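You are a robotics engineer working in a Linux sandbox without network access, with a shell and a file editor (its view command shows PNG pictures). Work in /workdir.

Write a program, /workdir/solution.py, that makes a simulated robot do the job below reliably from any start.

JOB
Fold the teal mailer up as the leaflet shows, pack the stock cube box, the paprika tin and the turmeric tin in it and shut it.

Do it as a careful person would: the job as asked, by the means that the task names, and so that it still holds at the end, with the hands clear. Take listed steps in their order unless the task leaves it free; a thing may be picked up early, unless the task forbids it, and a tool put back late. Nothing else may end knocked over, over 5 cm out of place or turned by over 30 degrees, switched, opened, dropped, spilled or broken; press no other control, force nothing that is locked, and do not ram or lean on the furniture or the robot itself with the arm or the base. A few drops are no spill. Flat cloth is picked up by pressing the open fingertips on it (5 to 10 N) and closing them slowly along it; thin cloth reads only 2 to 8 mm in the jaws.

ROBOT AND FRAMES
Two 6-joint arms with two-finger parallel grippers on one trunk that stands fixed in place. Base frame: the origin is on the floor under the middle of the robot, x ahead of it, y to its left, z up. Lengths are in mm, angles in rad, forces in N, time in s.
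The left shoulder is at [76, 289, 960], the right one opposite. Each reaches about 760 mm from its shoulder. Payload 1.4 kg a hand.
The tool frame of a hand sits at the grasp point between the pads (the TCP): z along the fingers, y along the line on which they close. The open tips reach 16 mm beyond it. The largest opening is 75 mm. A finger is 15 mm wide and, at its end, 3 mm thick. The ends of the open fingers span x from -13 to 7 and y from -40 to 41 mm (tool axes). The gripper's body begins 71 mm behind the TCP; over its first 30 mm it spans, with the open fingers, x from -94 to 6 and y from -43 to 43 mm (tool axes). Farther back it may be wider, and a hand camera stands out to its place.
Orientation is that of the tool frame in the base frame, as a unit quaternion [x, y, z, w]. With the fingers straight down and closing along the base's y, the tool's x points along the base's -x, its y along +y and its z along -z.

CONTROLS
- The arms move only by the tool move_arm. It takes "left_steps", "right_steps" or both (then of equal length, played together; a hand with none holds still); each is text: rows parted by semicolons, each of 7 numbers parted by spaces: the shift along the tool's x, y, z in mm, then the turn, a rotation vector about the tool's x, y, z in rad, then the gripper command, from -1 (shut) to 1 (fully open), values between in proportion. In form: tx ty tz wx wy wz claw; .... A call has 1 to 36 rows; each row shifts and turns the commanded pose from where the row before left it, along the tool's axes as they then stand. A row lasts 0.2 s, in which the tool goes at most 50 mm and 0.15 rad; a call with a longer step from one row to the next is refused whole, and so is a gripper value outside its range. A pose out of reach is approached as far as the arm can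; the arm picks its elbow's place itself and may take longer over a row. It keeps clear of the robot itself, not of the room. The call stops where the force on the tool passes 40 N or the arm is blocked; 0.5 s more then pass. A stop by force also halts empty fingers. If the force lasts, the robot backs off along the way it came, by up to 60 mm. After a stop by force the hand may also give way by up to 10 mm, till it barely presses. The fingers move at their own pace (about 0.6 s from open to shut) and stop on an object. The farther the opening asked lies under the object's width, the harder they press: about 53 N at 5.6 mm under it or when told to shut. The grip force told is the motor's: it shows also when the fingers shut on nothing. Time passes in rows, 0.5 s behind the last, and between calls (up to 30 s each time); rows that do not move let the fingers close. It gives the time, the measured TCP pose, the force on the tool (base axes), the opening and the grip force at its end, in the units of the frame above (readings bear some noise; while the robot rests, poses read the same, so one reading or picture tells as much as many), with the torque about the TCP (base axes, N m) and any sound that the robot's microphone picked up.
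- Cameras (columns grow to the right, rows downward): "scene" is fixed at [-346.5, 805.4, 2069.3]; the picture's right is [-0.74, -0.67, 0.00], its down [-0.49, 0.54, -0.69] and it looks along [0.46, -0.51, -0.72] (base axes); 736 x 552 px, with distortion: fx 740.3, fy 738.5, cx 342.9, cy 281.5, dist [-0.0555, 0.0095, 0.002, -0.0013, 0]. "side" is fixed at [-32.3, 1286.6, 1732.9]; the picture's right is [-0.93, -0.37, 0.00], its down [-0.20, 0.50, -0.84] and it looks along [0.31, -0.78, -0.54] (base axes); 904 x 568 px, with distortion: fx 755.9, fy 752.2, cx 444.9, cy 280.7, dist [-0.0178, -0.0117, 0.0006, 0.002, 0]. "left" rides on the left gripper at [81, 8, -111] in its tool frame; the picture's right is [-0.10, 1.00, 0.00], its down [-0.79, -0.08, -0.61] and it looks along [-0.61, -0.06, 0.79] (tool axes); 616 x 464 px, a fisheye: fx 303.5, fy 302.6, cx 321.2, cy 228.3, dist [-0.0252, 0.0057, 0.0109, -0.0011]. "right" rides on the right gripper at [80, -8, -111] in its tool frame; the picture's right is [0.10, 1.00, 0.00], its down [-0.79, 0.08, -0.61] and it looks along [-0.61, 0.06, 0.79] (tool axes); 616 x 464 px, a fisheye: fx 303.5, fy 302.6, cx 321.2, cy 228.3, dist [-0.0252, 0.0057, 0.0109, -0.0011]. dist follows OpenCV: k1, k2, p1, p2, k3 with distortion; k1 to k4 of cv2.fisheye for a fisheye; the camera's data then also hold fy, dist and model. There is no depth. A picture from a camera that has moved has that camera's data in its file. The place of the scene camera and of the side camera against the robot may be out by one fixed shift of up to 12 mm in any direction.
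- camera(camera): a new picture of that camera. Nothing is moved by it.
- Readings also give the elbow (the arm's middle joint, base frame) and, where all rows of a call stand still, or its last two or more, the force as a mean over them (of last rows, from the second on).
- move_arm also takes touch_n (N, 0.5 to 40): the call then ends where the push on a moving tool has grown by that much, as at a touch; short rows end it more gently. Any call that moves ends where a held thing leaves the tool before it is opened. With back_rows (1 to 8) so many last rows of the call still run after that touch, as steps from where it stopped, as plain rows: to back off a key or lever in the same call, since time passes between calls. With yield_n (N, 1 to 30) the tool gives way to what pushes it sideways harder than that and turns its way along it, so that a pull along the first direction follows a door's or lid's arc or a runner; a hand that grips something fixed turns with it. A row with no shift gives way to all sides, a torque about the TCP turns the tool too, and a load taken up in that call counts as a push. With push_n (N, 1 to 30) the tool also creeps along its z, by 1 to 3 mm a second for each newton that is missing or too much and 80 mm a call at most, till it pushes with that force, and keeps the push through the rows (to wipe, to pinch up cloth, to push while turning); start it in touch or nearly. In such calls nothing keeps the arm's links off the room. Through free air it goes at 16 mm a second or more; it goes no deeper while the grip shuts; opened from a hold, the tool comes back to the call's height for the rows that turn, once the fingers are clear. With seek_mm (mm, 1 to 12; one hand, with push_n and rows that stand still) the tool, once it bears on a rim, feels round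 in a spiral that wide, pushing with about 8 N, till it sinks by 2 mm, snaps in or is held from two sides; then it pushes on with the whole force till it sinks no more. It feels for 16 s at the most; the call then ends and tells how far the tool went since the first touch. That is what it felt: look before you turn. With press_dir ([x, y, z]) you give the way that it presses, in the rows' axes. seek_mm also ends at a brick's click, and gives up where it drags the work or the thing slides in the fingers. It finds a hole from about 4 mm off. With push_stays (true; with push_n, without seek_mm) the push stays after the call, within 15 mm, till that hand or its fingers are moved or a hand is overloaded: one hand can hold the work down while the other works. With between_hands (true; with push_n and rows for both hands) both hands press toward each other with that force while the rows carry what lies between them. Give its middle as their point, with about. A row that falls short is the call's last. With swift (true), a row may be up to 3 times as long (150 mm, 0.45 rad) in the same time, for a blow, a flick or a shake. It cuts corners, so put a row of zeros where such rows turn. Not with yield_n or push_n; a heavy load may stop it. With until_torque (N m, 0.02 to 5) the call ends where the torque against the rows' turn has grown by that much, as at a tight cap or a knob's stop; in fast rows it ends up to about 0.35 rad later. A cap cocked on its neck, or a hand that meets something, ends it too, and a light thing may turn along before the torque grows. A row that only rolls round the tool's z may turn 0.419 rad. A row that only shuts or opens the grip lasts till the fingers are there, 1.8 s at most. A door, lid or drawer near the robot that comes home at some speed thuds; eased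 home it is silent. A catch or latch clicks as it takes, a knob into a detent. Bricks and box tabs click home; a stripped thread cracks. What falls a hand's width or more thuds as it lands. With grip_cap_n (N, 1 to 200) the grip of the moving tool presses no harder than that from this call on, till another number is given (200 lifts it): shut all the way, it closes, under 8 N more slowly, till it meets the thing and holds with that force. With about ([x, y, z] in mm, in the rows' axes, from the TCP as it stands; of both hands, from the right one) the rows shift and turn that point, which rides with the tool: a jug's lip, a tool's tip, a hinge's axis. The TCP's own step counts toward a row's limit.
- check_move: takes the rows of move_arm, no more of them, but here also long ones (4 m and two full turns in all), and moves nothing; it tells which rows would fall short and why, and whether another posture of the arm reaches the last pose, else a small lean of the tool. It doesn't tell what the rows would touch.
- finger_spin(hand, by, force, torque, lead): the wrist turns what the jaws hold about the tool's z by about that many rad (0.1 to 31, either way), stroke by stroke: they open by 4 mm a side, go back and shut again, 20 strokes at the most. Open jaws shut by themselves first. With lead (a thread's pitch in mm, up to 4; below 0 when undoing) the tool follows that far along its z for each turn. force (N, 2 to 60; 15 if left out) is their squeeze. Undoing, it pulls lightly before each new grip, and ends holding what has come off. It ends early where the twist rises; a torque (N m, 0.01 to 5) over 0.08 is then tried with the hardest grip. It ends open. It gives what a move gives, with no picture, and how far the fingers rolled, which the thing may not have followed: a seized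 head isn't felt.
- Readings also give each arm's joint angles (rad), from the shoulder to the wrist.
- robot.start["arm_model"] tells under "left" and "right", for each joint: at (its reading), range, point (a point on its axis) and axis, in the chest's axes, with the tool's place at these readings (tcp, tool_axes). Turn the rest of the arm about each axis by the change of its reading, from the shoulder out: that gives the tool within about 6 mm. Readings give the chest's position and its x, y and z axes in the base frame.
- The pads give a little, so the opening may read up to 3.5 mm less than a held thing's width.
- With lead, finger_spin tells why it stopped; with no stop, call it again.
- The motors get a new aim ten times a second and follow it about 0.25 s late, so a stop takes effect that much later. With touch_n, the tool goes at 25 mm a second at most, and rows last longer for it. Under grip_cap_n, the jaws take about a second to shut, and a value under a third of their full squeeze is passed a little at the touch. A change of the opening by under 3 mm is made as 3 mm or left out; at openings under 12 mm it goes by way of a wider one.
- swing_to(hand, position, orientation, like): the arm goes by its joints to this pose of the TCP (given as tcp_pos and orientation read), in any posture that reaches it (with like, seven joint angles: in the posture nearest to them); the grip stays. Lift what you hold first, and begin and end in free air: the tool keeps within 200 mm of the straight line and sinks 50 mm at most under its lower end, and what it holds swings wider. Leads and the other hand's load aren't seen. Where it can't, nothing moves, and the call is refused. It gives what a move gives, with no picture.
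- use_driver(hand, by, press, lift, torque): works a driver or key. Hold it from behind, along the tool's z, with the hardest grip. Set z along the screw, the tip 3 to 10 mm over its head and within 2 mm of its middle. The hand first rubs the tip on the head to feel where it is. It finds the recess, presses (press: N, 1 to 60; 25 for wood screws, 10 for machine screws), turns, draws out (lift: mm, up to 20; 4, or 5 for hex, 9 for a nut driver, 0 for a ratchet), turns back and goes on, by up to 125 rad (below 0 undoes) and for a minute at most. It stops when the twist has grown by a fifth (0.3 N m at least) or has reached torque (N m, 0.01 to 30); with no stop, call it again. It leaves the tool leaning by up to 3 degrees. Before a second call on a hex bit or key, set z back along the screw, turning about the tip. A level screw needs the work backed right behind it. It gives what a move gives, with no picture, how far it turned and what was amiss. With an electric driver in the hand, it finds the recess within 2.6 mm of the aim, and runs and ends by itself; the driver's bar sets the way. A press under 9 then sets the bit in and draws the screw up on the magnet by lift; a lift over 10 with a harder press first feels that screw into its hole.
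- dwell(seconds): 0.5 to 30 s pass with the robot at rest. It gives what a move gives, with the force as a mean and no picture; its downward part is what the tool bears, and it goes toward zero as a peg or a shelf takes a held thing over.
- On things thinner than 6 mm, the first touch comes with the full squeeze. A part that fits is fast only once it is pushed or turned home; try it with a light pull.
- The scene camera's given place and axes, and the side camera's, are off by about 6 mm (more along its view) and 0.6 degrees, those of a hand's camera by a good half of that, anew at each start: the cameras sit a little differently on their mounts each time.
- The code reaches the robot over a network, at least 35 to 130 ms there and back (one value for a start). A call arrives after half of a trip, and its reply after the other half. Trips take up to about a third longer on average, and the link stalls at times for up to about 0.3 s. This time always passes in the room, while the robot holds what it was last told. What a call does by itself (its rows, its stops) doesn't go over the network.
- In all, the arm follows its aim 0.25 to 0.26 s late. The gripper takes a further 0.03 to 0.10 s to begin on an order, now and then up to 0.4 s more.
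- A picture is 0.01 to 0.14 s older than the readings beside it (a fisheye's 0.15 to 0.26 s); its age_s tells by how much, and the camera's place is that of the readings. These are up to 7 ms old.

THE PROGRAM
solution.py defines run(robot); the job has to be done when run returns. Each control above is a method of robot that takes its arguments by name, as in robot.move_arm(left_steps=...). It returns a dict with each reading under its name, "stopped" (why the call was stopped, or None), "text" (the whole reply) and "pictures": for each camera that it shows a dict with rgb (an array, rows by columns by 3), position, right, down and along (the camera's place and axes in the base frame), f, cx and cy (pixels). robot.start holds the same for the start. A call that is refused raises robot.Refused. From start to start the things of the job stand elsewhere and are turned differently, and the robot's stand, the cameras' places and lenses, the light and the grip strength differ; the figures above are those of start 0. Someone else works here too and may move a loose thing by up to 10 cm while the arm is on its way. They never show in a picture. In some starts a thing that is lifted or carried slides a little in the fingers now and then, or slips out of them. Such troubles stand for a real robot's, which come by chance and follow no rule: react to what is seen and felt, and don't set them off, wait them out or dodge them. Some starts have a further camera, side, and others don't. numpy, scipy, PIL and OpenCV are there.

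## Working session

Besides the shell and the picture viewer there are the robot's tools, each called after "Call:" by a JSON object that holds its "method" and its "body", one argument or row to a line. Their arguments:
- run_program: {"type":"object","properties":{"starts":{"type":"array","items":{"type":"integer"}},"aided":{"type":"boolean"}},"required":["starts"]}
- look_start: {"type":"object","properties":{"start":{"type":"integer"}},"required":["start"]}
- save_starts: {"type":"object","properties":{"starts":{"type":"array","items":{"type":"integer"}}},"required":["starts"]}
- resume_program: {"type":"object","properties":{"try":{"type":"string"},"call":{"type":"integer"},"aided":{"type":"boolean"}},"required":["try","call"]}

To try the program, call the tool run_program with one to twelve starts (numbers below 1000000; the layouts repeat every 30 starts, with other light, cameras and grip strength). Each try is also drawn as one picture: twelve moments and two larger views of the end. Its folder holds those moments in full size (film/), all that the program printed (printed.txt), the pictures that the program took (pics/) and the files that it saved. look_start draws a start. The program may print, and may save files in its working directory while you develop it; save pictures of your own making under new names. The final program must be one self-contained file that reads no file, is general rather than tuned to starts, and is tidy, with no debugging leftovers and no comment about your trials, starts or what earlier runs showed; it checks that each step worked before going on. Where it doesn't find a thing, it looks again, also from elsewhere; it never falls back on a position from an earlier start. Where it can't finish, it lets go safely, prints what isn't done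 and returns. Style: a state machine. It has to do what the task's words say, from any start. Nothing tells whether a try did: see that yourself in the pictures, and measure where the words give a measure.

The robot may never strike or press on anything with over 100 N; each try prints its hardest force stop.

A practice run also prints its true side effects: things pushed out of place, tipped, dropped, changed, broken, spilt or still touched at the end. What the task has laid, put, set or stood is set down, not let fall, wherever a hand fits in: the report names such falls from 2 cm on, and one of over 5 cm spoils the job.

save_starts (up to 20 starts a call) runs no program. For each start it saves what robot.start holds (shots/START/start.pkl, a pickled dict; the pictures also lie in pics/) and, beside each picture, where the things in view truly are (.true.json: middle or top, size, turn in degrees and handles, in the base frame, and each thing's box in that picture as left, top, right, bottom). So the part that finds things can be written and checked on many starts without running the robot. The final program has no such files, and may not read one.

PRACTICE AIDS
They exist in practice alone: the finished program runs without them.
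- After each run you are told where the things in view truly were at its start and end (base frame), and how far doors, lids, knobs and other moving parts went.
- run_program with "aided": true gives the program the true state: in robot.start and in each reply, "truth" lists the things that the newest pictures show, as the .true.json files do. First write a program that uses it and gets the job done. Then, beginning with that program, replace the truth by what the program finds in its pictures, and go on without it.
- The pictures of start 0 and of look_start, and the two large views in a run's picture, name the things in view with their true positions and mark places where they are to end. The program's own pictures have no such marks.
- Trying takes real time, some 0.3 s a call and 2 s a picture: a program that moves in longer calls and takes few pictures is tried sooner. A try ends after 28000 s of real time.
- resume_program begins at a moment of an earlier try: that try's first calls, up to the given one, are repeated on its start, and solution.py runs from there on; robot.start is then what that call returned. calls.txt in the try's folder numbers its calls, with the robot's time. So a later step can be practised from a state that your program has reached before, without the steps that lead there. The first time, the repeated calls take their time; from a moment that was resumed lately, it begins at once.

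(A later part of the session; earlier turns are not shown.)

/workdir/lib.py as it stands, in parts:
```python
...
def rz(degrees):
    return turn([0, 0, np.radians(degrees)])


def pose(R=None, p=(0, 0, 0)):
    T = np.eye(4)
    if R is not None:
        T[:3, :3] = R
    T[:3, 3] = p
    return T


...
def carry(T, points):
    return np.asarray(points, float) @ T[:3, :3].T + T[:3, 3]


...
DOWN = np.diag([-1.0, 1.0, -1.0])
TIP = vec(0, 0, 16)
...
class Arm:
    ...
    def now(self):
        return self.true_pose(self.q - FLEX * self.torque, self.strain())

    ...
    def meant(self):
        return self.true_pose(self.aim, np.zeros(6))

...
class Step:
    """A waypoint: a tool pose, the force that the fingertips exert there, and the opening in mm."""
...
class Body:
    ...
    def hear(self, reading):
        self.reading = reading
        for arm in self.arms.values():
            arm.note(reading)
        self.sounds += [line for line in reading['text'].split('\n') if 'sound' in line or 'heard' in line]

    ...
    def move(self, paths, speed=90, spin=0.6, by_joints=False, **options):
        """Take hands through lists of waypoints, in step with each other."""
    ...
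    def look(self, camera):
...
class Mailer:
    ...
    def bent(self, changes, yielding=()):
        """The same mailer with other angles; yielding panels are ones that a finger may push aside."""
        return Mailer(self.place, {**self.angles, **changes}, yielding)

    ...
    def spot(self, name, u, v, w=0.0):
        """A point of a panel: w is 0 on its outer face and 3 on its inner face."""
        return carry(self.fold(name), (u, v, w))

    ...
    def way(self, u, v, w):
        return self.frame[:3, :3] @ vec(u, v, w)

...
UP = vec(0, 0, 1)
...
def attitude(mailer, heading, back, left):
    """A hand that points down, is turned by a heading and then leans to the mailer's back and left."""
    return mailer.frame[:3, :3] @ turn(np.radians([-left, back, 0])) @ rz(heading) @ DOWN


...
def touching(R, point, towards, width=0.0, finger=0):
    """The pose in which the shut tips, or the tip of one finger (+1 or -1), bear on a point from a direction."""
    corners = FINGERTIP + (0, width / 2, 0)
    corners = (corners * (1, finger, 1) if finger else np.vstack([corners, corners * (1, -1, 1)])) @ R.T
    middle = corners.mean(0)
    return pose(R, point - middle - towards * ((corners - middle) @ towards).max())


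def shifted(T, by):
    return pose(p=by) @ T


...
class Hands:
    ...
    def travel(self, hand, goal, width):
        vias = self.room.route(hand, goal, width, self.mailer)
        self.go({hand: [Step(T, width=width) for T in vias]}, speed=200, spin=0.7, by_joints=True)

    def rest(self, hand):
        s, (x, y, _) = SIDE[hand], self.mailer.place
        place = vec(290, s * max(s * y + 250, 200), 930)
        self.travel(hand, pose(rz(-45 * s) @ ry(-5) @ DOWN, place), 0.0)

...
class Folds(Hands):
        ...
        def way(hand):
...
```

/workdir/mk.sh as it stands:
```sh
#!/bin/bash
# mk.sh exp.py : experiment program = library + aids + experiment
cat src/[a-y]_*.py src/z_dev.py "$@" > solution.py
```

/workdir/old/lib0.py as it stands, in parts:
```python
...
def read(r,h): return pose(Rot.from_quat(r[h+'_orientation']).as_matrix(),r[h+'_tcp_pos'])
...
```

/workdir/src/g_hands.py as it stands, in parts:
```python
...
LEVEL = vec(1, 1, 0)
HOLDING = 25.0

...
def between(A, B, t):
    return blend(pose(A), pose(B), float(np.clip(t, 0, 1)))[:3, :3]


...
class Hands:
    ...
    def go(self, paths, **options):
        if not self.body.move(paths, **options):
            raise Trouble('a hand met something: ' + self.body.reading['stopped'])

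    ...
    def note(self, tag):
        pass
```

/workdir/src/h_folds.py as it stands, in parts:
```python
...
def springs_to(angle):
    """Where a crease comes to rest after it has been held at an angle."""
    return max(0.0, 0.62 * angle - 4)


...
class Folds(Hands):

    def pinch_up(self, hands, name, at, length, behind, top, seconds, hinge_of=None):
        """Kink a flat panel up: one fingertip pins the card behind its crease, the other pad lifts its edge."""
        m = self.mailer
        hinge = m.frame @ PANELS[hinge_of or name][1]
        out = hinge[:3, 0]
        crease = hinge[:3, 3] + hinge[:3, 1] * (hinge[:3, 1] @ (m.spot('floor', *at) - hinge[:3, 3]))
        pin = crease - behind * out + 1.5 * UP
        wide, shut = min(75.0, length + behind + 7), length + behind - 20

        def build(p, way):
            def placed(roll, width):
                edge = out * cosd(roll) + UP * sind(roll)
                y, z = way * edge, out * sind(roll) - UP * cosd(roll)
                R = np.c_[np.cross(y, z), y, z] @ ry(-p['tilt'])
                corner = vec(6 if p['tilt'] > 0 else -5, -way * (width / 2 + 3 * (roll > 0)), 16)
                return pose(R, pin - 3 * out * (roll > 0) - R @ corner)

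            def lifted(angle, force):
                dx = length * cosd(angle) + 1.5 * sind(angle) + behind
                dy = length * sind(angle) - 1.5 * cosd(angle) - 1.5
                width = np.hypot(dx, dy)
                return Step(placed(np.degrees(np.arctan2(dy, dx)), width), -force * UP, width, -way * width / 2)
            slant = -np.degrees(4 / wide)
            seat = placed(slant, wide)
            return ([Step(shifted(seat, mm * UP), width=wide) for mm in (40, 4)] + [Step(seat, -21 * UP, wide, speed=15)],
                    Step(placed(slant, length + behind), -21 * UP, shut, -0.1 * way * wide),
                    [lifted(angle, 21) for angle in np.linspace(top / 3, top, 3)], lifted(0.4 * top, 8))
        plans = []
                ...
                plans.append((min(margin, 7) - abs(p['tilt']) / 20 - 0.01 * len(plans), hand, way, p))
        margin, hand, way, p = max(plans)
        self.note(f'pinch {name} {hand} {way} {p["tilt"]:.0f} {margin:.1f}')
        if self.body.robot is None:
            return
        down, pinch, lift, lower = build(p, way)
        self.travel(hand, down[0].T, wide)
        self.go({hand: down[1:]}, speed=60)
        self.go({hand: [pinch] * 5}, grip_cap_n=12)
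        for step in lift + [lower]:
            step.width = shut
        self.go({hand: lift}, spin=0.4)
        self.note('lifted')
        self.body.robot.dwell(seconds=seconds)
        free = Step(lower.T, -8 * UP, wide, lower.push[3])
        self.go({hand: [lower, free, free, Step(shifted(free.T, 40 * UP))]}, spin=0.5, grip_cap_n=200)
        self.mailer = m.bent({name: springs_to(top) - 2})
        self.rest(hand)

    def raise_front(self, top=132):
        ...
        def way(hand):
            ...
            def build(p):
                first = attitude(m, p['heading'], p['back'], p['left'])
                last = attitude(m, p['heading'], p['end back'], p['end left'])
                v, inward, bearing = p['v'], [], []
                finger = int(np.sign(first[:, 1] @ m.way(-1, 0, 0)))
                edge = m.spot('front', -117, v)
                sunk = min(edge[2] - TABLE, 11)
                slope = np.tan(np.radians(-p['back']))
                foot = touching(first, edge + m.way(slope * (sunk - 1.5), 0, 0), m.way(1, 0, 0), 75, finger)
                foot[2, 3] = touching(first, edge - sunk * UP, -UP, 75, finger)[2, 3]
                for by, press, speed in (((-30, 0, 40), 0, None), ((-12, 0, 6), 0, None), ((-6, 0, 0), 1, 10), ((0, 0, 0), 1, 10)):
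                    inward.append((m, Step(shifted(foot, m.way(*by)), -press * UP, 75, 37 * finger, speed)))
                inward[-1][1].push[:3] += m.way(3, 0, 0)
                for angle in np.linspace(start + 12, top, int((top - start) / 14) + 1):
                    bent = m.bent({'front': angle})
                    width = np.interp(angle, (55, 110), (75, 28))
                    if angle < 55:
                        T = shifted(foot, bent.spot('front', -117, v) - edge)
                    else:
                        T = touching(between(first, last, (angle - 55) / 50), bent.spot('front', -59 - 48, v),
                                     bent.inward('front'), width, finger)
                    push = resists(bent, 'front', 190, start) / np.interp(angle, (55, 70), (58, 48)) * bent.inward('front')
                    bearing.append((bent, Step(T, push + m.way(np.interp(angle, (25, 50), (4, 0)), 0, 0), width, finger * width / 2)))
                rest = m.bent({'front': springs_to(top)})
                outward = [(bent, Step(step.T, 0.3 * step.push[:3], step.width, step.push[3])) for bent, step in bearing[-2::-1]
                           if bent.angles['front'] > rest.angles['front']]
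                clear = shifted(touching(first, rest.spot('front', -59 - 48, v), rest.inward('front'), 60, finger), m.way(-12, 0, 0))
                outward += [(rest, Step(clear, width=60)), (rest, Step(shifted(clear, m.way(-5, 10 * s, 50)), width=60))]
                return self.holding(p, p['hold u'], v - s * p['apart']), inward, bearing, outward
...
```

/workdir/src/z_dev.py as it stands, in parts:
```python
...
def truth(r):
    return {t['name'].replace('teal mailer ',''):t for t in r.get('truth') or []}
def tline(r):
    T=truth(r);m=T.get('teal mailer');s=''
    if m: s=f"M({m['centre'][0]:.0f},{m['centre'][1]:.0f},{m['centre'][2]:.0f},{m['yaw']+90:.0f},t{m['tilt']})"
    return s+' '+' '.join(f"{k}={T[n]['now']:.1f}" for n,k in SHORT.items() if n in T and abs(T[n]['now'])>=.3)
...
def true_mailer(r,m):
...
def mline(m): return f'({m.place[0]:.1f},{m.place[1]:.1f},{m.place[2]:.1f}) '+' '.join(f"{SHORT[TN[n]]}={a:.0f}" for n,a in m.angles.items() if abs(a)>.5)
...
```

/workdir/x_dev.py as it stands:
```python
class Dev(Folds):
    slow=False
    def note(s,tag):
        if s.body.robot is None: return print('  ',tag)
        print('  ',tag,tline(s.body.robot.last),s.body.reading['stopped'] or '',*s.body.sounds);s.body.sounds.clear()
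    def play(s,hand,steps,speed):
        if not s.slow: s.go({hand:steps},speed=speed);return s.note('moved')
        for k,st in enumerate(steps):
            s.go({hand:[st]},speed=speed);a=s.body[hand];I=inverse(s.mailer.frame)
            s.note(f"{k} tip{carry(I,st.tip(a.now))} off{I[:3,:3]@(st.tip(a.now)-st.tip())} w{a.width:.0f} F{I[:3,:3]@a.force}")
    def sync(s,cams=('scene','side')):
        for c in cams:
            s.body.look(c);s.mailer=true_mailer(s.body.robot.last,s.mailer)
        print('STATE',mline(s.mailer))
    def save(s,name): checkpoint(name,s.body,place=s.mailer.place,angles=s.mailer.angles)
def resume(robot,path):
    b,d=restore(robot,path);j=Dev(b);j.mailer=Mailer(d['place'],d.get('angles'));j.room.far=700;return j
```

View /workdir/runs/030_start11/film.png

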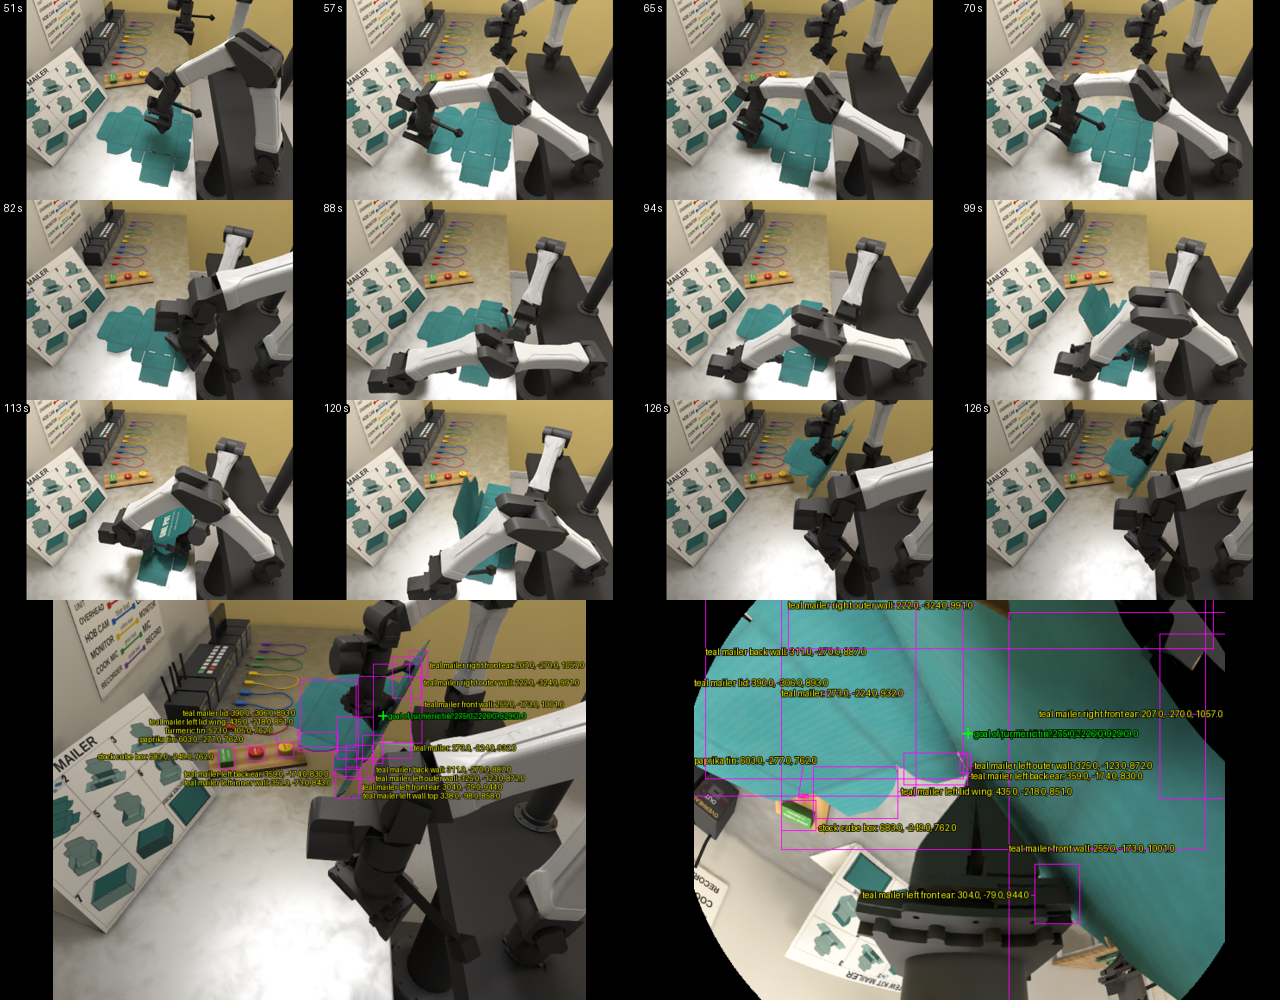

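```bash
cd /workdir; ls runs/030_start11/pics runs/030_start11/film | tr '\n' ' '; tail -16 runs/030_start11/calls.txt
```

```text
runs/030_start11/film: 00_51s.png 01_57s.png 02_65s.png 03_70s.png 04_82s.png 05_88s.png 06_94s.png 07_99s.png 08_113s.png 09_120s.png 10_126s.png 11_126s.png  runs/030_start11/pics: 052_left.json 052_left.png 055_side.json 055_side.png 066_side.json 066_side.png 093_side.json 093_side.png 096_scene.json 096_scene.png 097_side.json 097_side.png 61 97.5 s move_arm
62 98.5 s move_arm
63 99.5 s move_arm
64 100.5 s move_arm
65 101.7 s move_arm
66 102.6 s move_arm
67 103.6 s move_arm
68 104.5 s move_arm
69 113.1 s dwell
70 117.1 s move_arm
71 120.0 s move_arm
72 120.1 s camera
73 122.9 s move_arm
74 125.5 s move_arm
75 125.5 s camera
76 125.6 s camera
```

View /workdir/runs/030_start11/pics/093_side.png

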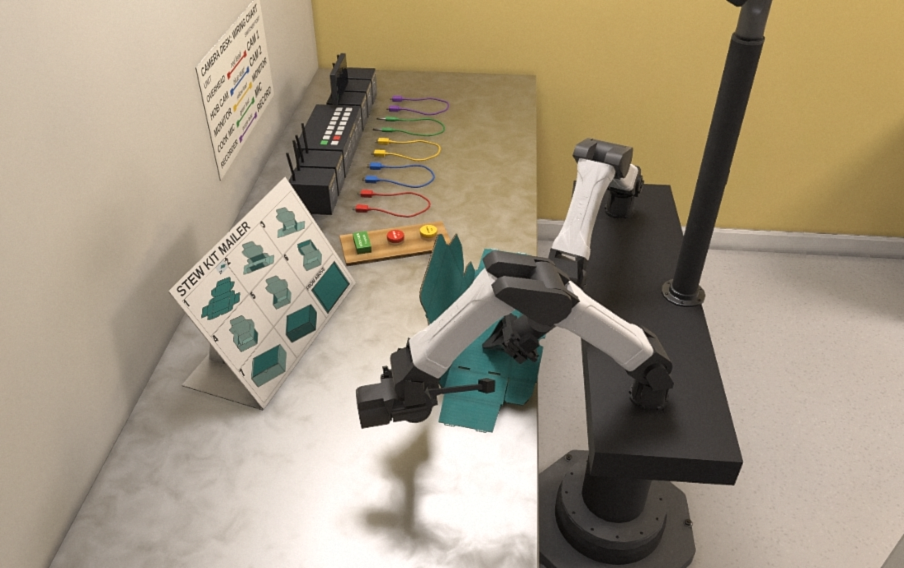

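```bash
cd /workdir; cat > e.py <<'E'
def run(robot):
    j=resume(robot,'030_start11/ck_back.pkl');b=j.body
    for k in range(2):
        v=b.look('right');T=truth(b.robot.last);print({n:(t['centre'],t.get('tilt'),t.get('yaw')) for n,t in T.items() if n in('teal mailer','teal mailer inside','inside')})
        print(b.reading['text'][:600]);print(carry(b['right'].now,TIP),b['right'].width)
        b.move({'right':[Step(b['right'].meant,width=20)]*4})
E
./mk.sh x_dev.py e.py; python - <<'E'
from PIL import Image
im=Image.open('/workdir/runs/030_start11/film/10_126s.png');print(im.size);im.crop((500,60,850,330)).resize((1050,810),Image.LANCZOS).save('/tmp/a.png')
E
```

```text
(640, 400)
```

View /tmp/a.png

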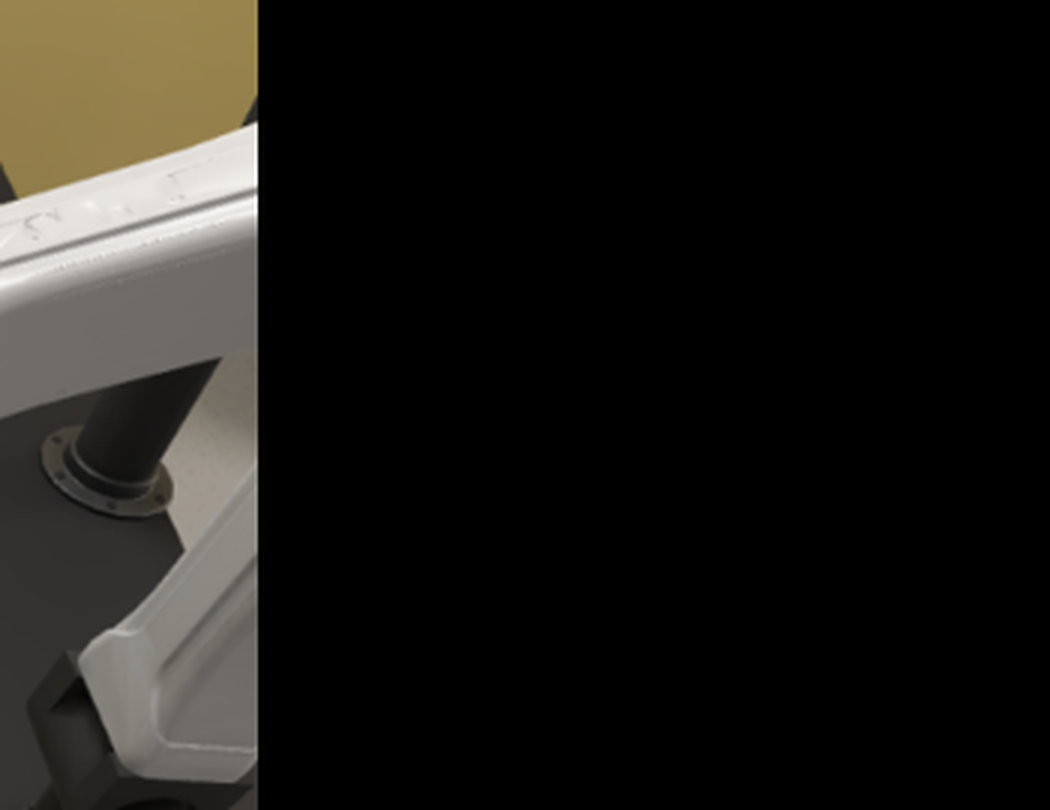

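```bash
cd /workdir; cat > e.py <<'E'
def run(robot):
    j=resume(robot,'018_start11/ck_drag.pkl');j.rest('left');j.sync(['side']);b=j.body;h='right'
    for hd,bk,lf,N,w,br in [(100,-45,-15,15,0,0),(100,-45,-15,20,0,0),(100,-45,-15,20,20,0),(100,-45,-15,25,20,0),(80,0,-37,25,0,0),(0,0,0,25,0,0),(100,-45,-15,25,0,0),(100,-45,-15,25,20,9),(100,-45,-15,25,0,9),(100,-45,-15,30,0,0)]:
        m=j.mailer;R=attitude(m,hd,bk,lf);T=touching(R,m.spot('floor',0,20,3),-UP,w,0 if w==0 else int(-np.sign(R[2,1])))
        j.travel(h,shifted(T,25*UP),w);b.move({h:[Step(shifted(T,4*UP)),Step(T,-N*UP,speed=25),Step(T,-N*UP+m.way(br,0,0),speed=25)]})
        r=b.robot.dwell(seconds=4);b.hear(r);F=b[h].force;z=(b[h].now[2,3]-T[2,3]);zm=truth(r)['teal mailer']['centre'][2]
        b.move({h:[Step(shifted(T,4*UP)),shifted(T,25*UP)]},speed=50);print(hd,bk,lf,N,w,br,'F',F,'dz %.1f'%z,zm,tline(b.robot.last))
        if truth(b.robot.last)['teal mailer']['centre'][2]>744:
            b.look(h)
            for ww in (20,50,75):
                b.move({h:[Step(b[h].meant,width=ww)]*4});print('   open',ww,tline(b.robot.last))
            if truth(b.robot.last)['teal mailer']['centre'][2]>744: break
        j.mailer=true_mailer(b.robot.last,m)
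E
./mk.sh x_dev.py e.py
```

```text
(no output)
```

Call:
{"method": "resume_program", "body": {
  "try": "018_start11",
  "call": 40,
  "aided": true
}}

```text
start 11: the program ran to its end; ended at 93 s after 18 calls; force stops 0; side effects: kit box is still touched; picture: runs/031_start11/film.png
truly, at the start (base frame, mm): teal mailer middle [364.0, 84.0, 741.0], turned -96.0 degrees; stock cube box middle [683.0, -249.0, 762.0], turned -71.0 degrees; teal mailer inside top [368.0, 84.0, 743.0], turned -96.0 degrees; paprika tin middle [603.0, -277.0, 762.0], turned -71.0 degrees; turmeric tin middle [523.0, -305.0, 762.0], turned -71.0 degrees; teal mailer front wall middle [277.0, 93.0, 741.0], turned to 0.0 degrees (shut 90.0, open 0.0); teal mailer right front ear middle [265.0, -27.0, 741.0], turned to -0.0 degrees (shut 90.0, open 0.0); teal mailer right outer wall middle [351.0, -43.0, 741.0], turned to -0.0 degrees (shut 90.0, open 0.0); teal mailer right wall top middle [347.0, -75.0, 741.0], turned to 0.0 degrees (shut 90.0, open 0.0); teal mailer right inner wall middle [344.0, -107.0, 741.0], turned to 0.0 degrees (shut 90.0, open 0.0); teal mailer left front ear middle [290.0, 214.0, 741.0], turned to -0.0 degrees (shut 90.0, open 0.0); teal mailer back wall middle [452.0, 75.0, 741.0], turned to -0.0 degrees (shut 90.0, open 0.0); teal mailer right back ear middle [437.0, -45.0, 741.0], turned to 0.0 degrees (shut 90.0, open 0.0); teal mailer left outer wall middle [377.0, 211.0, 741.0], turned to -0.0 degrees (shut 90.0, open 0.0); teal mailer left wall top middle [381.0, 243.0, 741.0], turned to 0.0 degrees (shut 90.0, open 0.0); teal mailer left back ear middle [463.0, 195.0, 741.0], turned to 0.0 degrees (shut 90.0, open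 0.0)
truly, at the end (base frame, mm): teal mailer middle [357.0, 97.0, 746.0], turned -97.0 degrees; stock cube box middle [683.0, -249.0, 762.0], turned -71.0 degrees; teal mailer inside top [361.0, 97.0, 748.0], turned -97.0 degrees; paprika tin middle [603.0, -277.0, 762.0], turned -71.0 degrees; turmeric tin middle [523.0, -305.0, 762.0], turned -71.0 degrees; teal mailer back wall middle [444.0, 87.0, 747.0], turned to -0.4 degrees (shut 90.0, open 0.0); teal mailer front wall middle [270.0, 107.0, 746.0], turned to 0.1 degrees (shut 90.0, open 0.0); teal mailer left outer wall middle [371.0, 224.0, 742.0], turned to 1.9 degrees (shut 90.0, open 0.0); teal mailer left back ear middle [457.0, 207.0, 743.0], turned to 1.3 degrees (shut 90.0, open 0.0); teal mailer right outer wall middle [342.0, -30.0, 752.0], turned to -0.0 degrees (shut 90.0, open 0.0); teal mailer left wall top middle [375.0, 256.0, 742.0], turned to 1.3 degrees (shut 90.0, open 0.0); teal mailer left front ear middle [284.0, 227.0, 742.0], turned to 2.0 degrees (shut 90.0, open 0.0); teal mailer right back ear middle [429.0, -33.0, 752.0], turned to 0.0 degrees (shut 90.0, open 0.0); teal mailer lid middle [530.0, 77.0, 747.0], turned to -0.0 degrees (shut 90.0, open 0.0); teal mailer right front ear middle [257.0, -13.0, 751.0], turned to 0.0 degrees (shut 90.0, open 0.0); teal mailer right wall top middle [339.0, -62.0, 753.0], turned to -0.0 degrees (shut 90.0, open 0.0)
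truly, parts that move: teal mailer front wall turns from 90 (shut) to 0 (open) degrees: 0 at the start, 0 to 0.1 on the way, 0.1 at the end; teal mailer right front ear turns from 90 (shut) to 0 (open) degrees: -0 at the start, -0 to -0 on the way, 0 at the end; teal mailer right outer wall turns from 90 (shut) to 0 (open) degrees: -0 at the start, -0 to -0 on the way, -0 at the end; teal mailer right wall top turns from 90 (shut) to 0 (open) degrees: 0 at the start, 0 to 0 on the way, -0 at the end; teal mailer right inner wall turns from 90 (shut) to 0 (open) degrees: 0 at the start, 0 to 0 on the way, -0 at the end; teal mailer left front ear turns from 90 (shut) to 0 (open) degrees: -0 at the start, -0 to 2 on the way, 2 at the end; teal mailer back wall turns from 90 (shut) to 0 (open) degrees: -0 at the start, -0.4 to -0 on the way, -0.4 at the end; teal mailer right back ear turns from 90 (shut) to 0 (open) degrees: 0 at the start, 0 to 0 on the way, 0 at the end
STATE (375.8,95.3,-6.7) 
100 -45 -15 15 0 0 F [-3.5 -2.9 16.4] dz 0.3 741.0 M(376,95,741,-7,t0) 
100 -45 -15 20 0 0 F [-4.3 -3.1 21.9] dz 0.0 741.0 M(376,95,741,-7,t0) 
100 -45 -15 20 20 0 F [-4.6 -1.8 23.5] dz 0.9 741.0 M(376,96,766,-7,t8) eLF=0.5 eLB=0.4 oL=2.5 tL=0.9
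   open 20 M(376,96,767,-7,t8) eLF=0.5 eLB=0.4 oL=2.6 tL=1.0
   open 50 M(366,96,755,-7,t6) B=-0.3 eLF=1.6 eLB=1.1 oL=2.8 tL=1.4
   open 75 M(357,97,746,-7,t2) B=-0.4 eLF=2.0 eLB=1.3 oL=1.9 tL=1.3
```

```bash
cd /workdir; cat > e.py <<'E'
def run(robot):
    j=resume(robot,'018_start11/ck_drag.pkl');j.rest('left');j.sync(['side']);b=j.body;h='right'
    def zz(): return truth(b.robot.last)['teal mailer']['centre'][2]
    m=j.mailer;L=touching(attitude(m,-90,0,30),m.spot('floor',0,75,3),-UP);j.travel('left',shifted(L,22*UP),0)
    for name,hd,bk,lf,w,Ns in [('edge',90,-47,0,0,(18,22,26,30)),('corner',100,-45,-15,0,(22,26)),('side',90,0,-37,0,(22,26,30)),('vert',0,0,0,0,(30,)),('one20',90,-20,0,40,(18,22,26)),('one45',90,-45,0,40,(12,15,18,22))]:
      for N in Ns:
        m=j.mailer;R=attitude(m,hd,bk,lf);T=touching(R,m.spot('floor',0,-30,3),-UP,w,0 if w==0 else int(-np.sign(R[2,1])))
        b.move({h:[Step(shifted(T,14*UP),width=w)]},speed=100);b.move({h:[Step(shifted(T,4*UP)),Step(T,-N*UP,offset=0 if w==0 else -np.sign(R[2,1])*w/2,speed=25)]})
        r=b.robot.dwell(seconds=3);b.hear(r);F=b[h].force;z=(b[h].now[2,3]-T[2,3])
        b.move({h:[Step(shifted(T,4*UP)),shifted(T,12*UP)]},speed=50);print(name,N,'F',F,'dz %.1f'%z,'STUCK' if zz()>743 else '')
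        if zz()>743:
            b.move({h:Step(T)},speed=30);L=touching(attitude(m,-90,0,30),m.spot('floor',0,60,3),-UP);b.move({'left':[shifted(L,6*UP),Step(L,-16*UP,speed=25)]})
            for f in (2,4,7,10,14):
                b.move({h:Step(shifted(T,8*UP),f*UP)},speed=30);print('   pull',f,'dz %.1f'%(b[h].now[2,3]-T[2,3]),b[h].force,tline(b.robot.last))
            b.move({h:shifted(T,25*UP)});b.move({'left':shifted(L,22*UP)});print('   then',zz())
            j.mailer=true_mailer(b.robot.last,m)
            if zz()>743: return
            break
E
./mk.sh x_dev.py e.py
```

```text
(no output)
```

Call:
{"method": "resume_program", "body": {
  "try": "018_start11",
  "call": 40,
  "aided": true
}}

```text
start 11: the program crashed; ended at 93 s after 20 calls; force stops 0; side effects: kit box is still touched; picture: runs/032_start11/film.png
truly, at the start (base frame, mm): teal mailer middle [364.0, 84.0, 741.0], turned -96.0 degrees; stock cube box middle [683.0, -249.0, 762.0], turned -71.0 degrees; teal mailer inside top [368.0, 84.0, 743.0], turned -96.0 degrees; paprika tin middle [603.0, -277.0, 762.0], turned -71.0 degrees; turmeric tin middle [523.0, -305.0, 762.0], turned -71.0 degrees; teal mailer front wall middle [277.0, 93.0, 741.0], turned to 0.0 degrees (shut 90.0, open 0.0); teal mailer right front ear middle [265.0, -27.0, 741.0], turned to -0.0 degrees (shut 90.0, open 0.0); teal mailer right outer wall middle [351.0, -43.0, 741.0], turned to -0.0 degrees (shut 90.0, open 0.0); teal mailer right wall top middle [347.0, -75.0, 741.0], turned to 0.0 degrees (shut 90.0, open 0.0); teal mailer right inner wall middle [344.0, -107.0, 741.0], turned to 0.0 degrees (shut 90.0, open 0.0); teal mailer left front ear middle [290.0, 214.0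, 741.0], turned to -0.0 degrees (shut 90.0, open 0.0); teal mailer back wall middle [452.0, 75.0, 741.0], turned to -0.0 degrees (shut 90.0, open 0.0); teal mailer right back ear middle [437.0, -45.0, 741.0], turned to 0.0 degrees (shut 90.0, open 0.0); teal mailer left outer wall middle [377.0, 211.0, 741.0], turned to -0.0 degrees (shut 90.0, open 0.0); teal mailer left wall top middle [381.0, 243.0, 741.0], turned to 0.0 degrees (shut 90.0, open 0.0); teal mailer left back ear middle [463.0, 195.0, 741.0], turned to 0.0 degrees (shut 90.0, open 0.0)
truly, at the end (base frame, mm): teal mailer middle [377.0, 95.0, 743.0], turned -97.0 degrees; stock cube box middle [683.0, -249.0, 762.0], turned -71.0 degrees; teal mailer inside top [381.0, 94.0, 744.0], turned -97.0 degrees; paprika tin middle [603.0, -277.0, 762.0], turned -71.0 degrees; turmeric tin middle [523.0, -305.0, 762.0], turned -71.0 degrees; teal mailer left outer wall middle [392.0, 222.0, 742.0], turned to 1.2 degrees (shut 90.0, open 0.0); teal mailer front wall middle [290.0, 105.0, 743.0], turned to 0.1 degrees (shut 90.0, open 0.0); teal mailer left wall top middle [396.0, 254.0, 742.0], turned to 0.0 degrees (shut 90.0, open 0.0); teal mailer right outer wall middle [362.0, -32.0, 745.0], turned to 0.0 degrees (shut 90.0, open 0.0); teal mailer left front ear middle [305.0, 225.0, 742.0], turned to 0.9 degrees (shut 90.0, open 0.0); teal mailer left back ear middle [478.0, 205.0, 741.0], turned to 0.9 degrees (shut 90.0, open 0.0); teal mailer back wall middle [465.0, 85.0, 743.0], turned to 0.0 degrees (shut 90.0, open 0.0); teal mailer right front ear middle [277.0, -15.0, 745.0], turned to 0.0 degrees (shut 90.0, open 0.0); teal mailer left inner wall middle [400.0, 285.0, 742.0], turned to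 -0.0 degrees (shut 90.0, open 0.0); teal mailer right wall top middle [359.0, -64.0, 746.0], turned to -0.0 degrees (shut 90.0, open 0.0); teal mailer right back ear middle [449.0, -35.0, 745.0], turned to 0.0 degrees (shut 90.0, open 0.0)
truly, parts that move: teal mailer front wall turns from 90 (shut) to 0 (open) degrees: 0 at the start, 0 to 0.1 on the way, 0.1 at the end; teal mailer right front ear turns from 90 (shut) to 0 (open) degrees: -0 at the start, -0 to -0 on the way, 0 at the end; teal mailer right outer wall turns from 90 (shut) to 0 (open) degrees: -0 at the start, -0.6 to -0 on the way, 0 at the end; teal mailer right wall top turns from 90 (shut) to 0 (open) degrees: 0 at the start, 0 to 0 on the way, -0 at the end; teal mailer right inner wall turns from 90 (shut) to 0 (open) degrees: 0 at the start, 0 to 0 on the way, -0 at the end; teal mailer left front ear turns from 90 (shut) to 0 (open) degrees: -0 at the start, -0 to 0.9 on the way, 0.9 at the end; teal mailer back wall turns from 90 (shut) to 0 (open) degrees: -0 at the start, -0 to -0 on the way, 0 at the end; teal mailer right back ear turns from 90 (shut) to 0 (open) degrees: 0 at the start, 0 to 0 on the way, 0 at the end
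STATE (375.8,95.3,-6.7) 
edge 18 F [-1.5 -0.8 17.7] dz 0.6 
edge 22 F [-3.  -1.1 22.1] dz 0.8 
edge 26 F [-3.  -0.7 25.8] dz 0.2 STUCK
   pull 2 dz -1.0 [ 1.5  3.1 -7.9] M(377,95,741,-7,t0) eLF=0.7 eLB=0.7 oL=0.7
   pull 4 dz -0.8 [ 1.1  3.2 -8.8] M(377,95,742,-7,t0) eLF=0.7 eLB=0.7 oL=0.7
Traceback (most recent call last):
  File "solution.py", line 1132, in run
    b.move({h:Step(shifted(T,8*UP),f*UP)},speed=30);print('   pull',f,'dz %.1f'%(b[h].now[2,3]-T[2,3]),b[h].force,tline(b.robot.last))
    ~~~~~~^^^^^^^^^^^^^^^^^^^^^^^^^^^^^^^^^^^^^^^^^
  File "solution.py", line 439, in move
    return self.play(rows, **options)
           ~~~~~~~~~^^^^^^^^^^^^^^^^^
  File "solution.py", line 411, in play
    raise Trouble(short[0])
<run_path>.Trouble: right hand out of reach, approached as far as the arm can: row 1 (row 1: the arm would meet the other arm; short by 6.0 mm and 0.017 rad)
```

```bash
cd /workdir; python - <<'E'
p='src/h_folds.py';s=open(p).read()
s=s.replace("def pinch_up(self, hands, name, at, length, behind, top, seconds, hinge_of=None):","def pinch_up(self, hands, name, at, length, behind, top, seconds, hinge_of=None, press=15, squeeze=8):")
s=s.replace("-21 * UP","-press * UP").replace("lifted(angle, 21)","lifted(angle, press)").replace("grip_cap_n=12","grip_cap_n=squeeze")
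s=s.replace("""        self.go({hand: [pinch] * 5}, grip_cap_n=squeeze)
""","""        self.go({hand: [pinch] * 5}, grip_cap_n=squeeze)
        self.note(f'shut w{self.body[hand].width:.1f} F{self.body[hand].force}')
""").replace("self.note('lifted')","self.note(f'lifted w{self.body[hand].width:.1f} F{self.body[hand].force}')")
s=s.replace("""        self.body.robot.dwell(seconds=seconds)
        free""","""        self.body.robot.dwell(seconds=seconds)
        self.note('held')
        free""").replace("""        self.mailer = m.bent({name: springs_to(top) - 2})
        self.rest(hand)
""","""        self.mailer = m.bent({name: springs_to(top) - 2})
        return hand
""")
open(p,'w').write(s)
p='src/g_hands.py';s=open(p).read()
s=s.replace("HOLDING = 25.0","HOLDING = 16.0")
open(p,'w').write(s)
E
cat > e.py <<'E'
def run(robot):
    j=resume(robot,'018_start11/ck_drag.pkl');j.rest('left');j.rest('right');j.sync(['side']);b=j.body
    def flatten(h,name,u,v):
        m=j.mailer;T=touching(b[h].meant[:3,:3]*0+between(b[h].meant[:3,:3],pose(rz(np.degrees(np.arctan2(-b[h].meant[1,0],-b[h].meant[0,0])))@DOWN)[:3,:3],1),m.spot('floor',u,v,3),-UP)
        b.move({h:[Step(shifted(T,35*UP),width=0)]*3+[shifted(T,5*UP),Step(T,-12*UP,speed=25)]},speed=80);b.robot.dwell(seconds=3);b.move({h:shifted(T,35*UP)});j.mailer=true_mailer(b.robot.last,m);print('flat',mline(j.mailer))
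    for N,F in ((15,8),(15,6),(13,5),(17,10)):
        print(N,F);j.pinch_up(['left'],'front',(-59,35),58,10,21,5,press=N,squeeze=F);j.note('set');flatten('left','front',-100,35)
    for N,F in ((14,6),(12,5)):
        print(N,F);j.pinch_up(['left'],'left inner',(0,163),59.3,10,36,3,hinge_of='left top',press=N,squeeze=F);j.note('set');flatten('left','',0,205)
    for N,F in ((14,6),):
        print(N,F);j.pinch_up(['left'],'left wing',(187,87),49,15,36,3,press=N,squeeze=F);j.note('set')
    j.rest('left');j.sync();j.save('wing')
E
./mk.sh x_dev.py e.py
```

```text
(no output)
```

Call:
{"method": "resume_program", "body": {
  "try": "018_start11",
  "call": 40,
  "aided": true
}}

```text
start 11: the program ran to its end; ended at 207 s after 66 calls; force stops 0; side effects: none; picture: runs/033_start11/film.png
truly, at the start (base frame, mm): teal mailer middle [364.0, 84.0, 741.0], turned -96.0 degrees; stock cube box middle [683.0, -249.0, 762.0], turned -71.0 degrees; teal mailer inside top [368.0, 84.0, 743.0], turned -96.0 degrees; paprika tin middle [603.0, -277.0, 762.0], turned -71.0 degrees; turmeric tin middle [523.0, -305.0, 762.0], turned -71.0 degrees; teal mailer front wall middle [277.0, 93.0, 741.0], turned to 0.0 degrees (shut 90.0, open 0.0); teal mailer right front ear middle [265.0, -27.0, 741.0], turned to -0.0 degrees (shut 90.0, open 0.0); teal mailer right outer wall middle [351.0, -43.0, 741.0], turned to -0.0 degrees (shut 90.0, open 0.0); teal mailer right wall top middle [347.0, -75.0, 741.0], turned to 0.0 degrees (shut 90.0, open 0.0); teal mailer right inner wall middle [344.0, -107.0, 741.0], turned to 0.0 degrees (shut 90.0, open 0.0); teal mailer left front ear middle [290.0, 214.0, 741.0], turned to -0.0 degrees (shut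 90.0, open 0.0); teal mailer back wall middle [452.0, 75.0, 741.0], turned to -0.0 degrees (shut 90.0, open 0.0); teal mailer right back ear middle [437.0, -45.0, 741.0], turned to 0.0 degrees (shut 90.0, open 0.0); teal mailer left outer wall middle [377.0, 211.0, 741.0], turned to -0.0 degrees (shut 90.0, open 0.0); teal mailer left wall top middle [381.0, 243.0, 741.0], turned to 0.0 degrees (shut 90.0, open 0.0); teal mailer left back ear middle [463.0, 195.0, 741.0], turned to 0.0 degrees (shut 90.0, open 0.0)
truly, at the end (base frame, mm): teal mailer middle [377.0, 89.0, 742.0], turned -105.0 degrees; stock cube box middle [683.0, -249.0, 762.0], turned -71.0 degrees; teal mailer inside top [380.0, 88.0, 743.0], turned -105.0 degrees; paprika tin middle [603.0, -277.0, 762.0], turned -71.0 degrees; turmeric tin middle [523.0, -305.0, 762.0], turned -71.0 degrees; teal mailer right inner wall middle [327.0, -96.0, 742.0], turned to -0.0 degrees (shut 90.0, open 0.0); teal mailer left front ear middle [325.0, 228.0, 746.0], turned to 0.0 degrees (shut 90.0, open 0.0); teal mailer right wall top middle [335.0, -66.0, 742.0], turned to -0.0 degrees (shut 90.0, open 0.0); teal mailer left inner wall middle [426.0, 274.0, 742.0], turned to -0.1 degrees (shut 90.0, open 0.0); teal mailer left wall top middle [418.0, 243.0, 742.0], turned to 0.1 degrees (shut 90.0, open 0.0); teal mailer right outer wall middle [343.0, -34.0, 742.0], turned to 0.0 degrees (shut 90.0, open 0.0); teal mailer left outer wall middle [410.0, 212.0, 742.0], turned to 0.0 degrees (shut 90.0, open 0.0); teal mailer right front ear middle [262.0, -6.0, 746.0], turned to 0.0 degrees (shut 90.0, open 0.0); teal mailer right back ear middle [429.0, -51.0, 742.0], turned to 0.1 degrees (shut 90.0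, open 0.0); teal mailer front wall middle [292.0, 111.0, 746.0], turned to 8.9 degrees (shut 90.0, open 0.0); teal mailer left back ear middle [492.0, 183.0, 742.0], turned to 0.1 degrees (shut 90.0, open 0.0)
truly, parts that move: teal mailer front wall turns from 90 (shut) to 0 (open) degrees: 0 at the start, 0 to 26.5 on the way, 8.9 at the end; teal mailer right front ear turns from 90 (shut) to 0 (open) degrees: -0 at the start, -0 to -0 on the way, 0 at the end; teal mailer right outer wall turns from 90 (shut) to 0 (open) degrees: -0 at the start, -0 to 0.2 on the way, 0 at the end; teal mailer right wall top turns from 90 (shut) to 0 (open) degrees: 0 at the start, 0 to 0 on the way, -0 at the end; teal mailer right inner wall turns from 90 (shut) to 0 (open) degrees: 0 at the start, 0 to 0 on the way, -0 at the end; teal mailer left front ear turns from 90 (shut) to 0 (open) degrees: -0 at the start, -0 to -0 on the way, 0 at the end; teal mailer back wall turns from 90 (shut) to 0 (open) degrees: -0 at the start, -0.4 to -0 on the way, -0 at the end; teal mailer right back ear turns from 90 (shut) to 0 (open) degrees: 0 at the start, 0 to 0.1 on the way, 0.1 at the end
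STATE (375.7,95.6,-6.6) 
15 8
   pinch front left -1 0 7.0 M(376,95,742,-7,t0)  
   shut w65.5 F[-3.9 -0.2 16.7] M(375,95,741,-7,t0) F=0.4 
   lifted w64.5 F[-2.8  0.2 12.3] M(375,95,741,-7,t0) F=21.9 
   held M(375,96,741,-7,t0) F=21.9 
   set M(386,94,742,-8,t0) F=6.2 B=-0.3 
flat (379.9,93.7,-10.0) F=6
15 6
   pinch front left -1 1 7.0 M(380,94,742,-10,t0) F=6.5 B=-0.3 
   shut w67.2 F[-3.1  1.3 16.5] M(379,94,741,-10,t0) F=6.8 oL=0.3 
   lifted w66.4 F[-2.3  1.1 13.7] M(380,94,741,-10,t0) F=25.0 oL=0.3 
   held M(380,94,741,-10,t0) F=22.4 oL=0.3 
   set M(388,92,742,-10,t0) F=6.4 
flat (382.5,92.2,-12.2) F=6
13 5
   pinch front left -1 1 7.0 M(383,92,742,-12,t0) F=6.5 B=-0.3 
   shut w67.2 F[-2.2 -1.1 15.1] M(382,92,741,-12,t0) F=6.5 
   lifted w47.9 F[ 3.1 -2.7 11.2] M(380,93,741,-12,t0) F=8.7 
   held M(380,93,741,-12,t0) F=8.7 
   set M(381,93,742,-12,t0) F=7.5 
flat (376.9,93.5,-13.5) F=6
17 10
   pinch front left -1 1 7.0 M(377,93,742,-13,t0) F=6.5 oL=0.3 
   shut w67.8 F[-4.1  0.5 18.7] M(376,94,741,-13,t0) F=6.8 
   lifted w61.9 F[-3.7  1.  16.5] M(377,93,741,-13,t0) F=26.3 oL=0.3 
   held M(377,93,741,-13,t0) F=26.5 oL=0.3 
   set M(385,93,742,-13,t0) F=8.5 B=-0.3 
flat (379.9,92.7,-15.3) F=9
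14 6
   pinch left inner left 1 2 6.9 M(380,93,742,-15,t0) F=8.8 
   shut w70.3 F[ 0.   0.5 13.2] M(380,94,742,-15,t0) F=8.8 tL=0.3 
   lifted w52.3 F[-1.7  2.2 12.2] M(380,93,741,-15,t0) F=8.8 tL=0.7 iL=-0.3 
   held M(380,94,741,-15,t0) F=8.8 tL=0.7 iL=-0.3 
   set M(379,91,742,-15,t0) F=8.8 tL=0.7 iL=-0.3 
flat (378.8,90.9,-15.0) F=9
12 5
   pinch left inner left 1 2 6.9 M(379,91,742,-15,t0) F=8.8 
   shut w72.9 F[-0.1  0.8 10.5] M(379,91,741,-15,t0) F=8.9 
   lifted w48.3 F[-0.7 -0.1 11.4] M(379,91,741,-15,t0) F=8.9 tL=0.5 iL=-0.4 
   held M(379,91,741,-15,t0) F=8.9 tL=0.5 iL=-0.4 
   set M(378,89,742,-15,t0) F=8.9 tL=0.5 iL=-0.4 
flat (377.9,89.2,-14.8) F=9
14 6
   pinch left wing left 1 20 6.0 M(378,89,742,-15,t0) F=8.9 
   shut w62.8 F[ 0.8  0.8 17.2] M(378,90,742,-15,t0)  
   lifted w48.9 F[-5.1  4.7 14. ] M(378,89,742,-15,t0) wL=30.9 flap=0.3 
   held M(378,90,742,-15,t0) wL=10.6 flap=0.3 
   set M(377,89,742,-15,t0) wL=10.6 flap=0.3 
STATE (376.3,89.1,-15.0) F=9 wL=16
CHECKPOINT wing call 106
```

```bash
cd /workdir; head -32 runs/033_start11/printed.txt | cut -c1-120
```

```text
STATE (375.7,95.6,-6.6) 
15 8
   pinch front left -1 0 7.0 M(376,95,742,-7,t0)  
   shut w65.5 F[-3.9 -0.2 16.7] M(375,95,741,-7,t0) F=0.4 
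   lifted w64.5 F[-2.8  0.2 12.3] M(375,95,741,-7,t0) F=21.9 
   held M(375,96,741,-7,t0) F=21.9 
   set M(386,94,742,-8,t0) F=6.2 B=-0.3 
flat (379.9,93.7,-10.0) F=6
15 6
   pinch front left -1 1 7.0 M(380,94,742,-10,t0) F=6.5 B=-0.3 
   shut w67.2 F[-3.1  1.3 16.5] M(379,94,741,-10,t0) F=6.8 oL=0.3 
   lifted w66.4 F[-2.3  1.1 13.7] M(380,94,741,-10,t0) F=25.0 oL=0.3 
   held M(380,94,741,-10,t0) F=22.4 oL=0.3 
   set M(388,92,742,-10,t0) F=6.4 
flat (382.5,92.2,-12.2) F=6
13 5
   pinch front left -1 1 7.0 M(383,92,742,-12,t0) F=6.5 B=-0.3 
   shut w67.2 F[-2.2 -1.1 15.1] M(382,92,741,-12,t0) F=6.5 
   lifted w47.9 F[ 3.1 -2.7 11.2] M(380,93,741,-12,t0) F=8.7 
   held M(380,93,741,-12,t0) F=8.7 
   set M(381,93,742,-12,t0) F=7.5 
flat (376.9,93.5,-13.5) F=6
17 10
   pinch front left -1 1 7.0 M(377,93,742,-13,t0) F=6.5 oL=0.3 
   shut w67.8 F[-4.1  0.5 18.7] M(376,94,741,-13,t0) F=6.8 
   lifted w61.9 F[-3.7  1.  16.5] M(377,93,741,-13,t0) F=26.3 oL=0.3 
   held M(377,93,741,-13,t0) F=26.5 oL=0.3 
   set M(385,93,742,-13,t0) F=8.5 B=-0.3 
flat (379.9,92.7,-15.3) F=9
14 6
   pinch left inner left 1 2 6.9 M(380,93,742,-15,t0) F=8.8 
   shut w70.3 F[ 0.   0.5 13.2] M(380,94,742,-15,t0) F=8.8 tL=0.3 
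```

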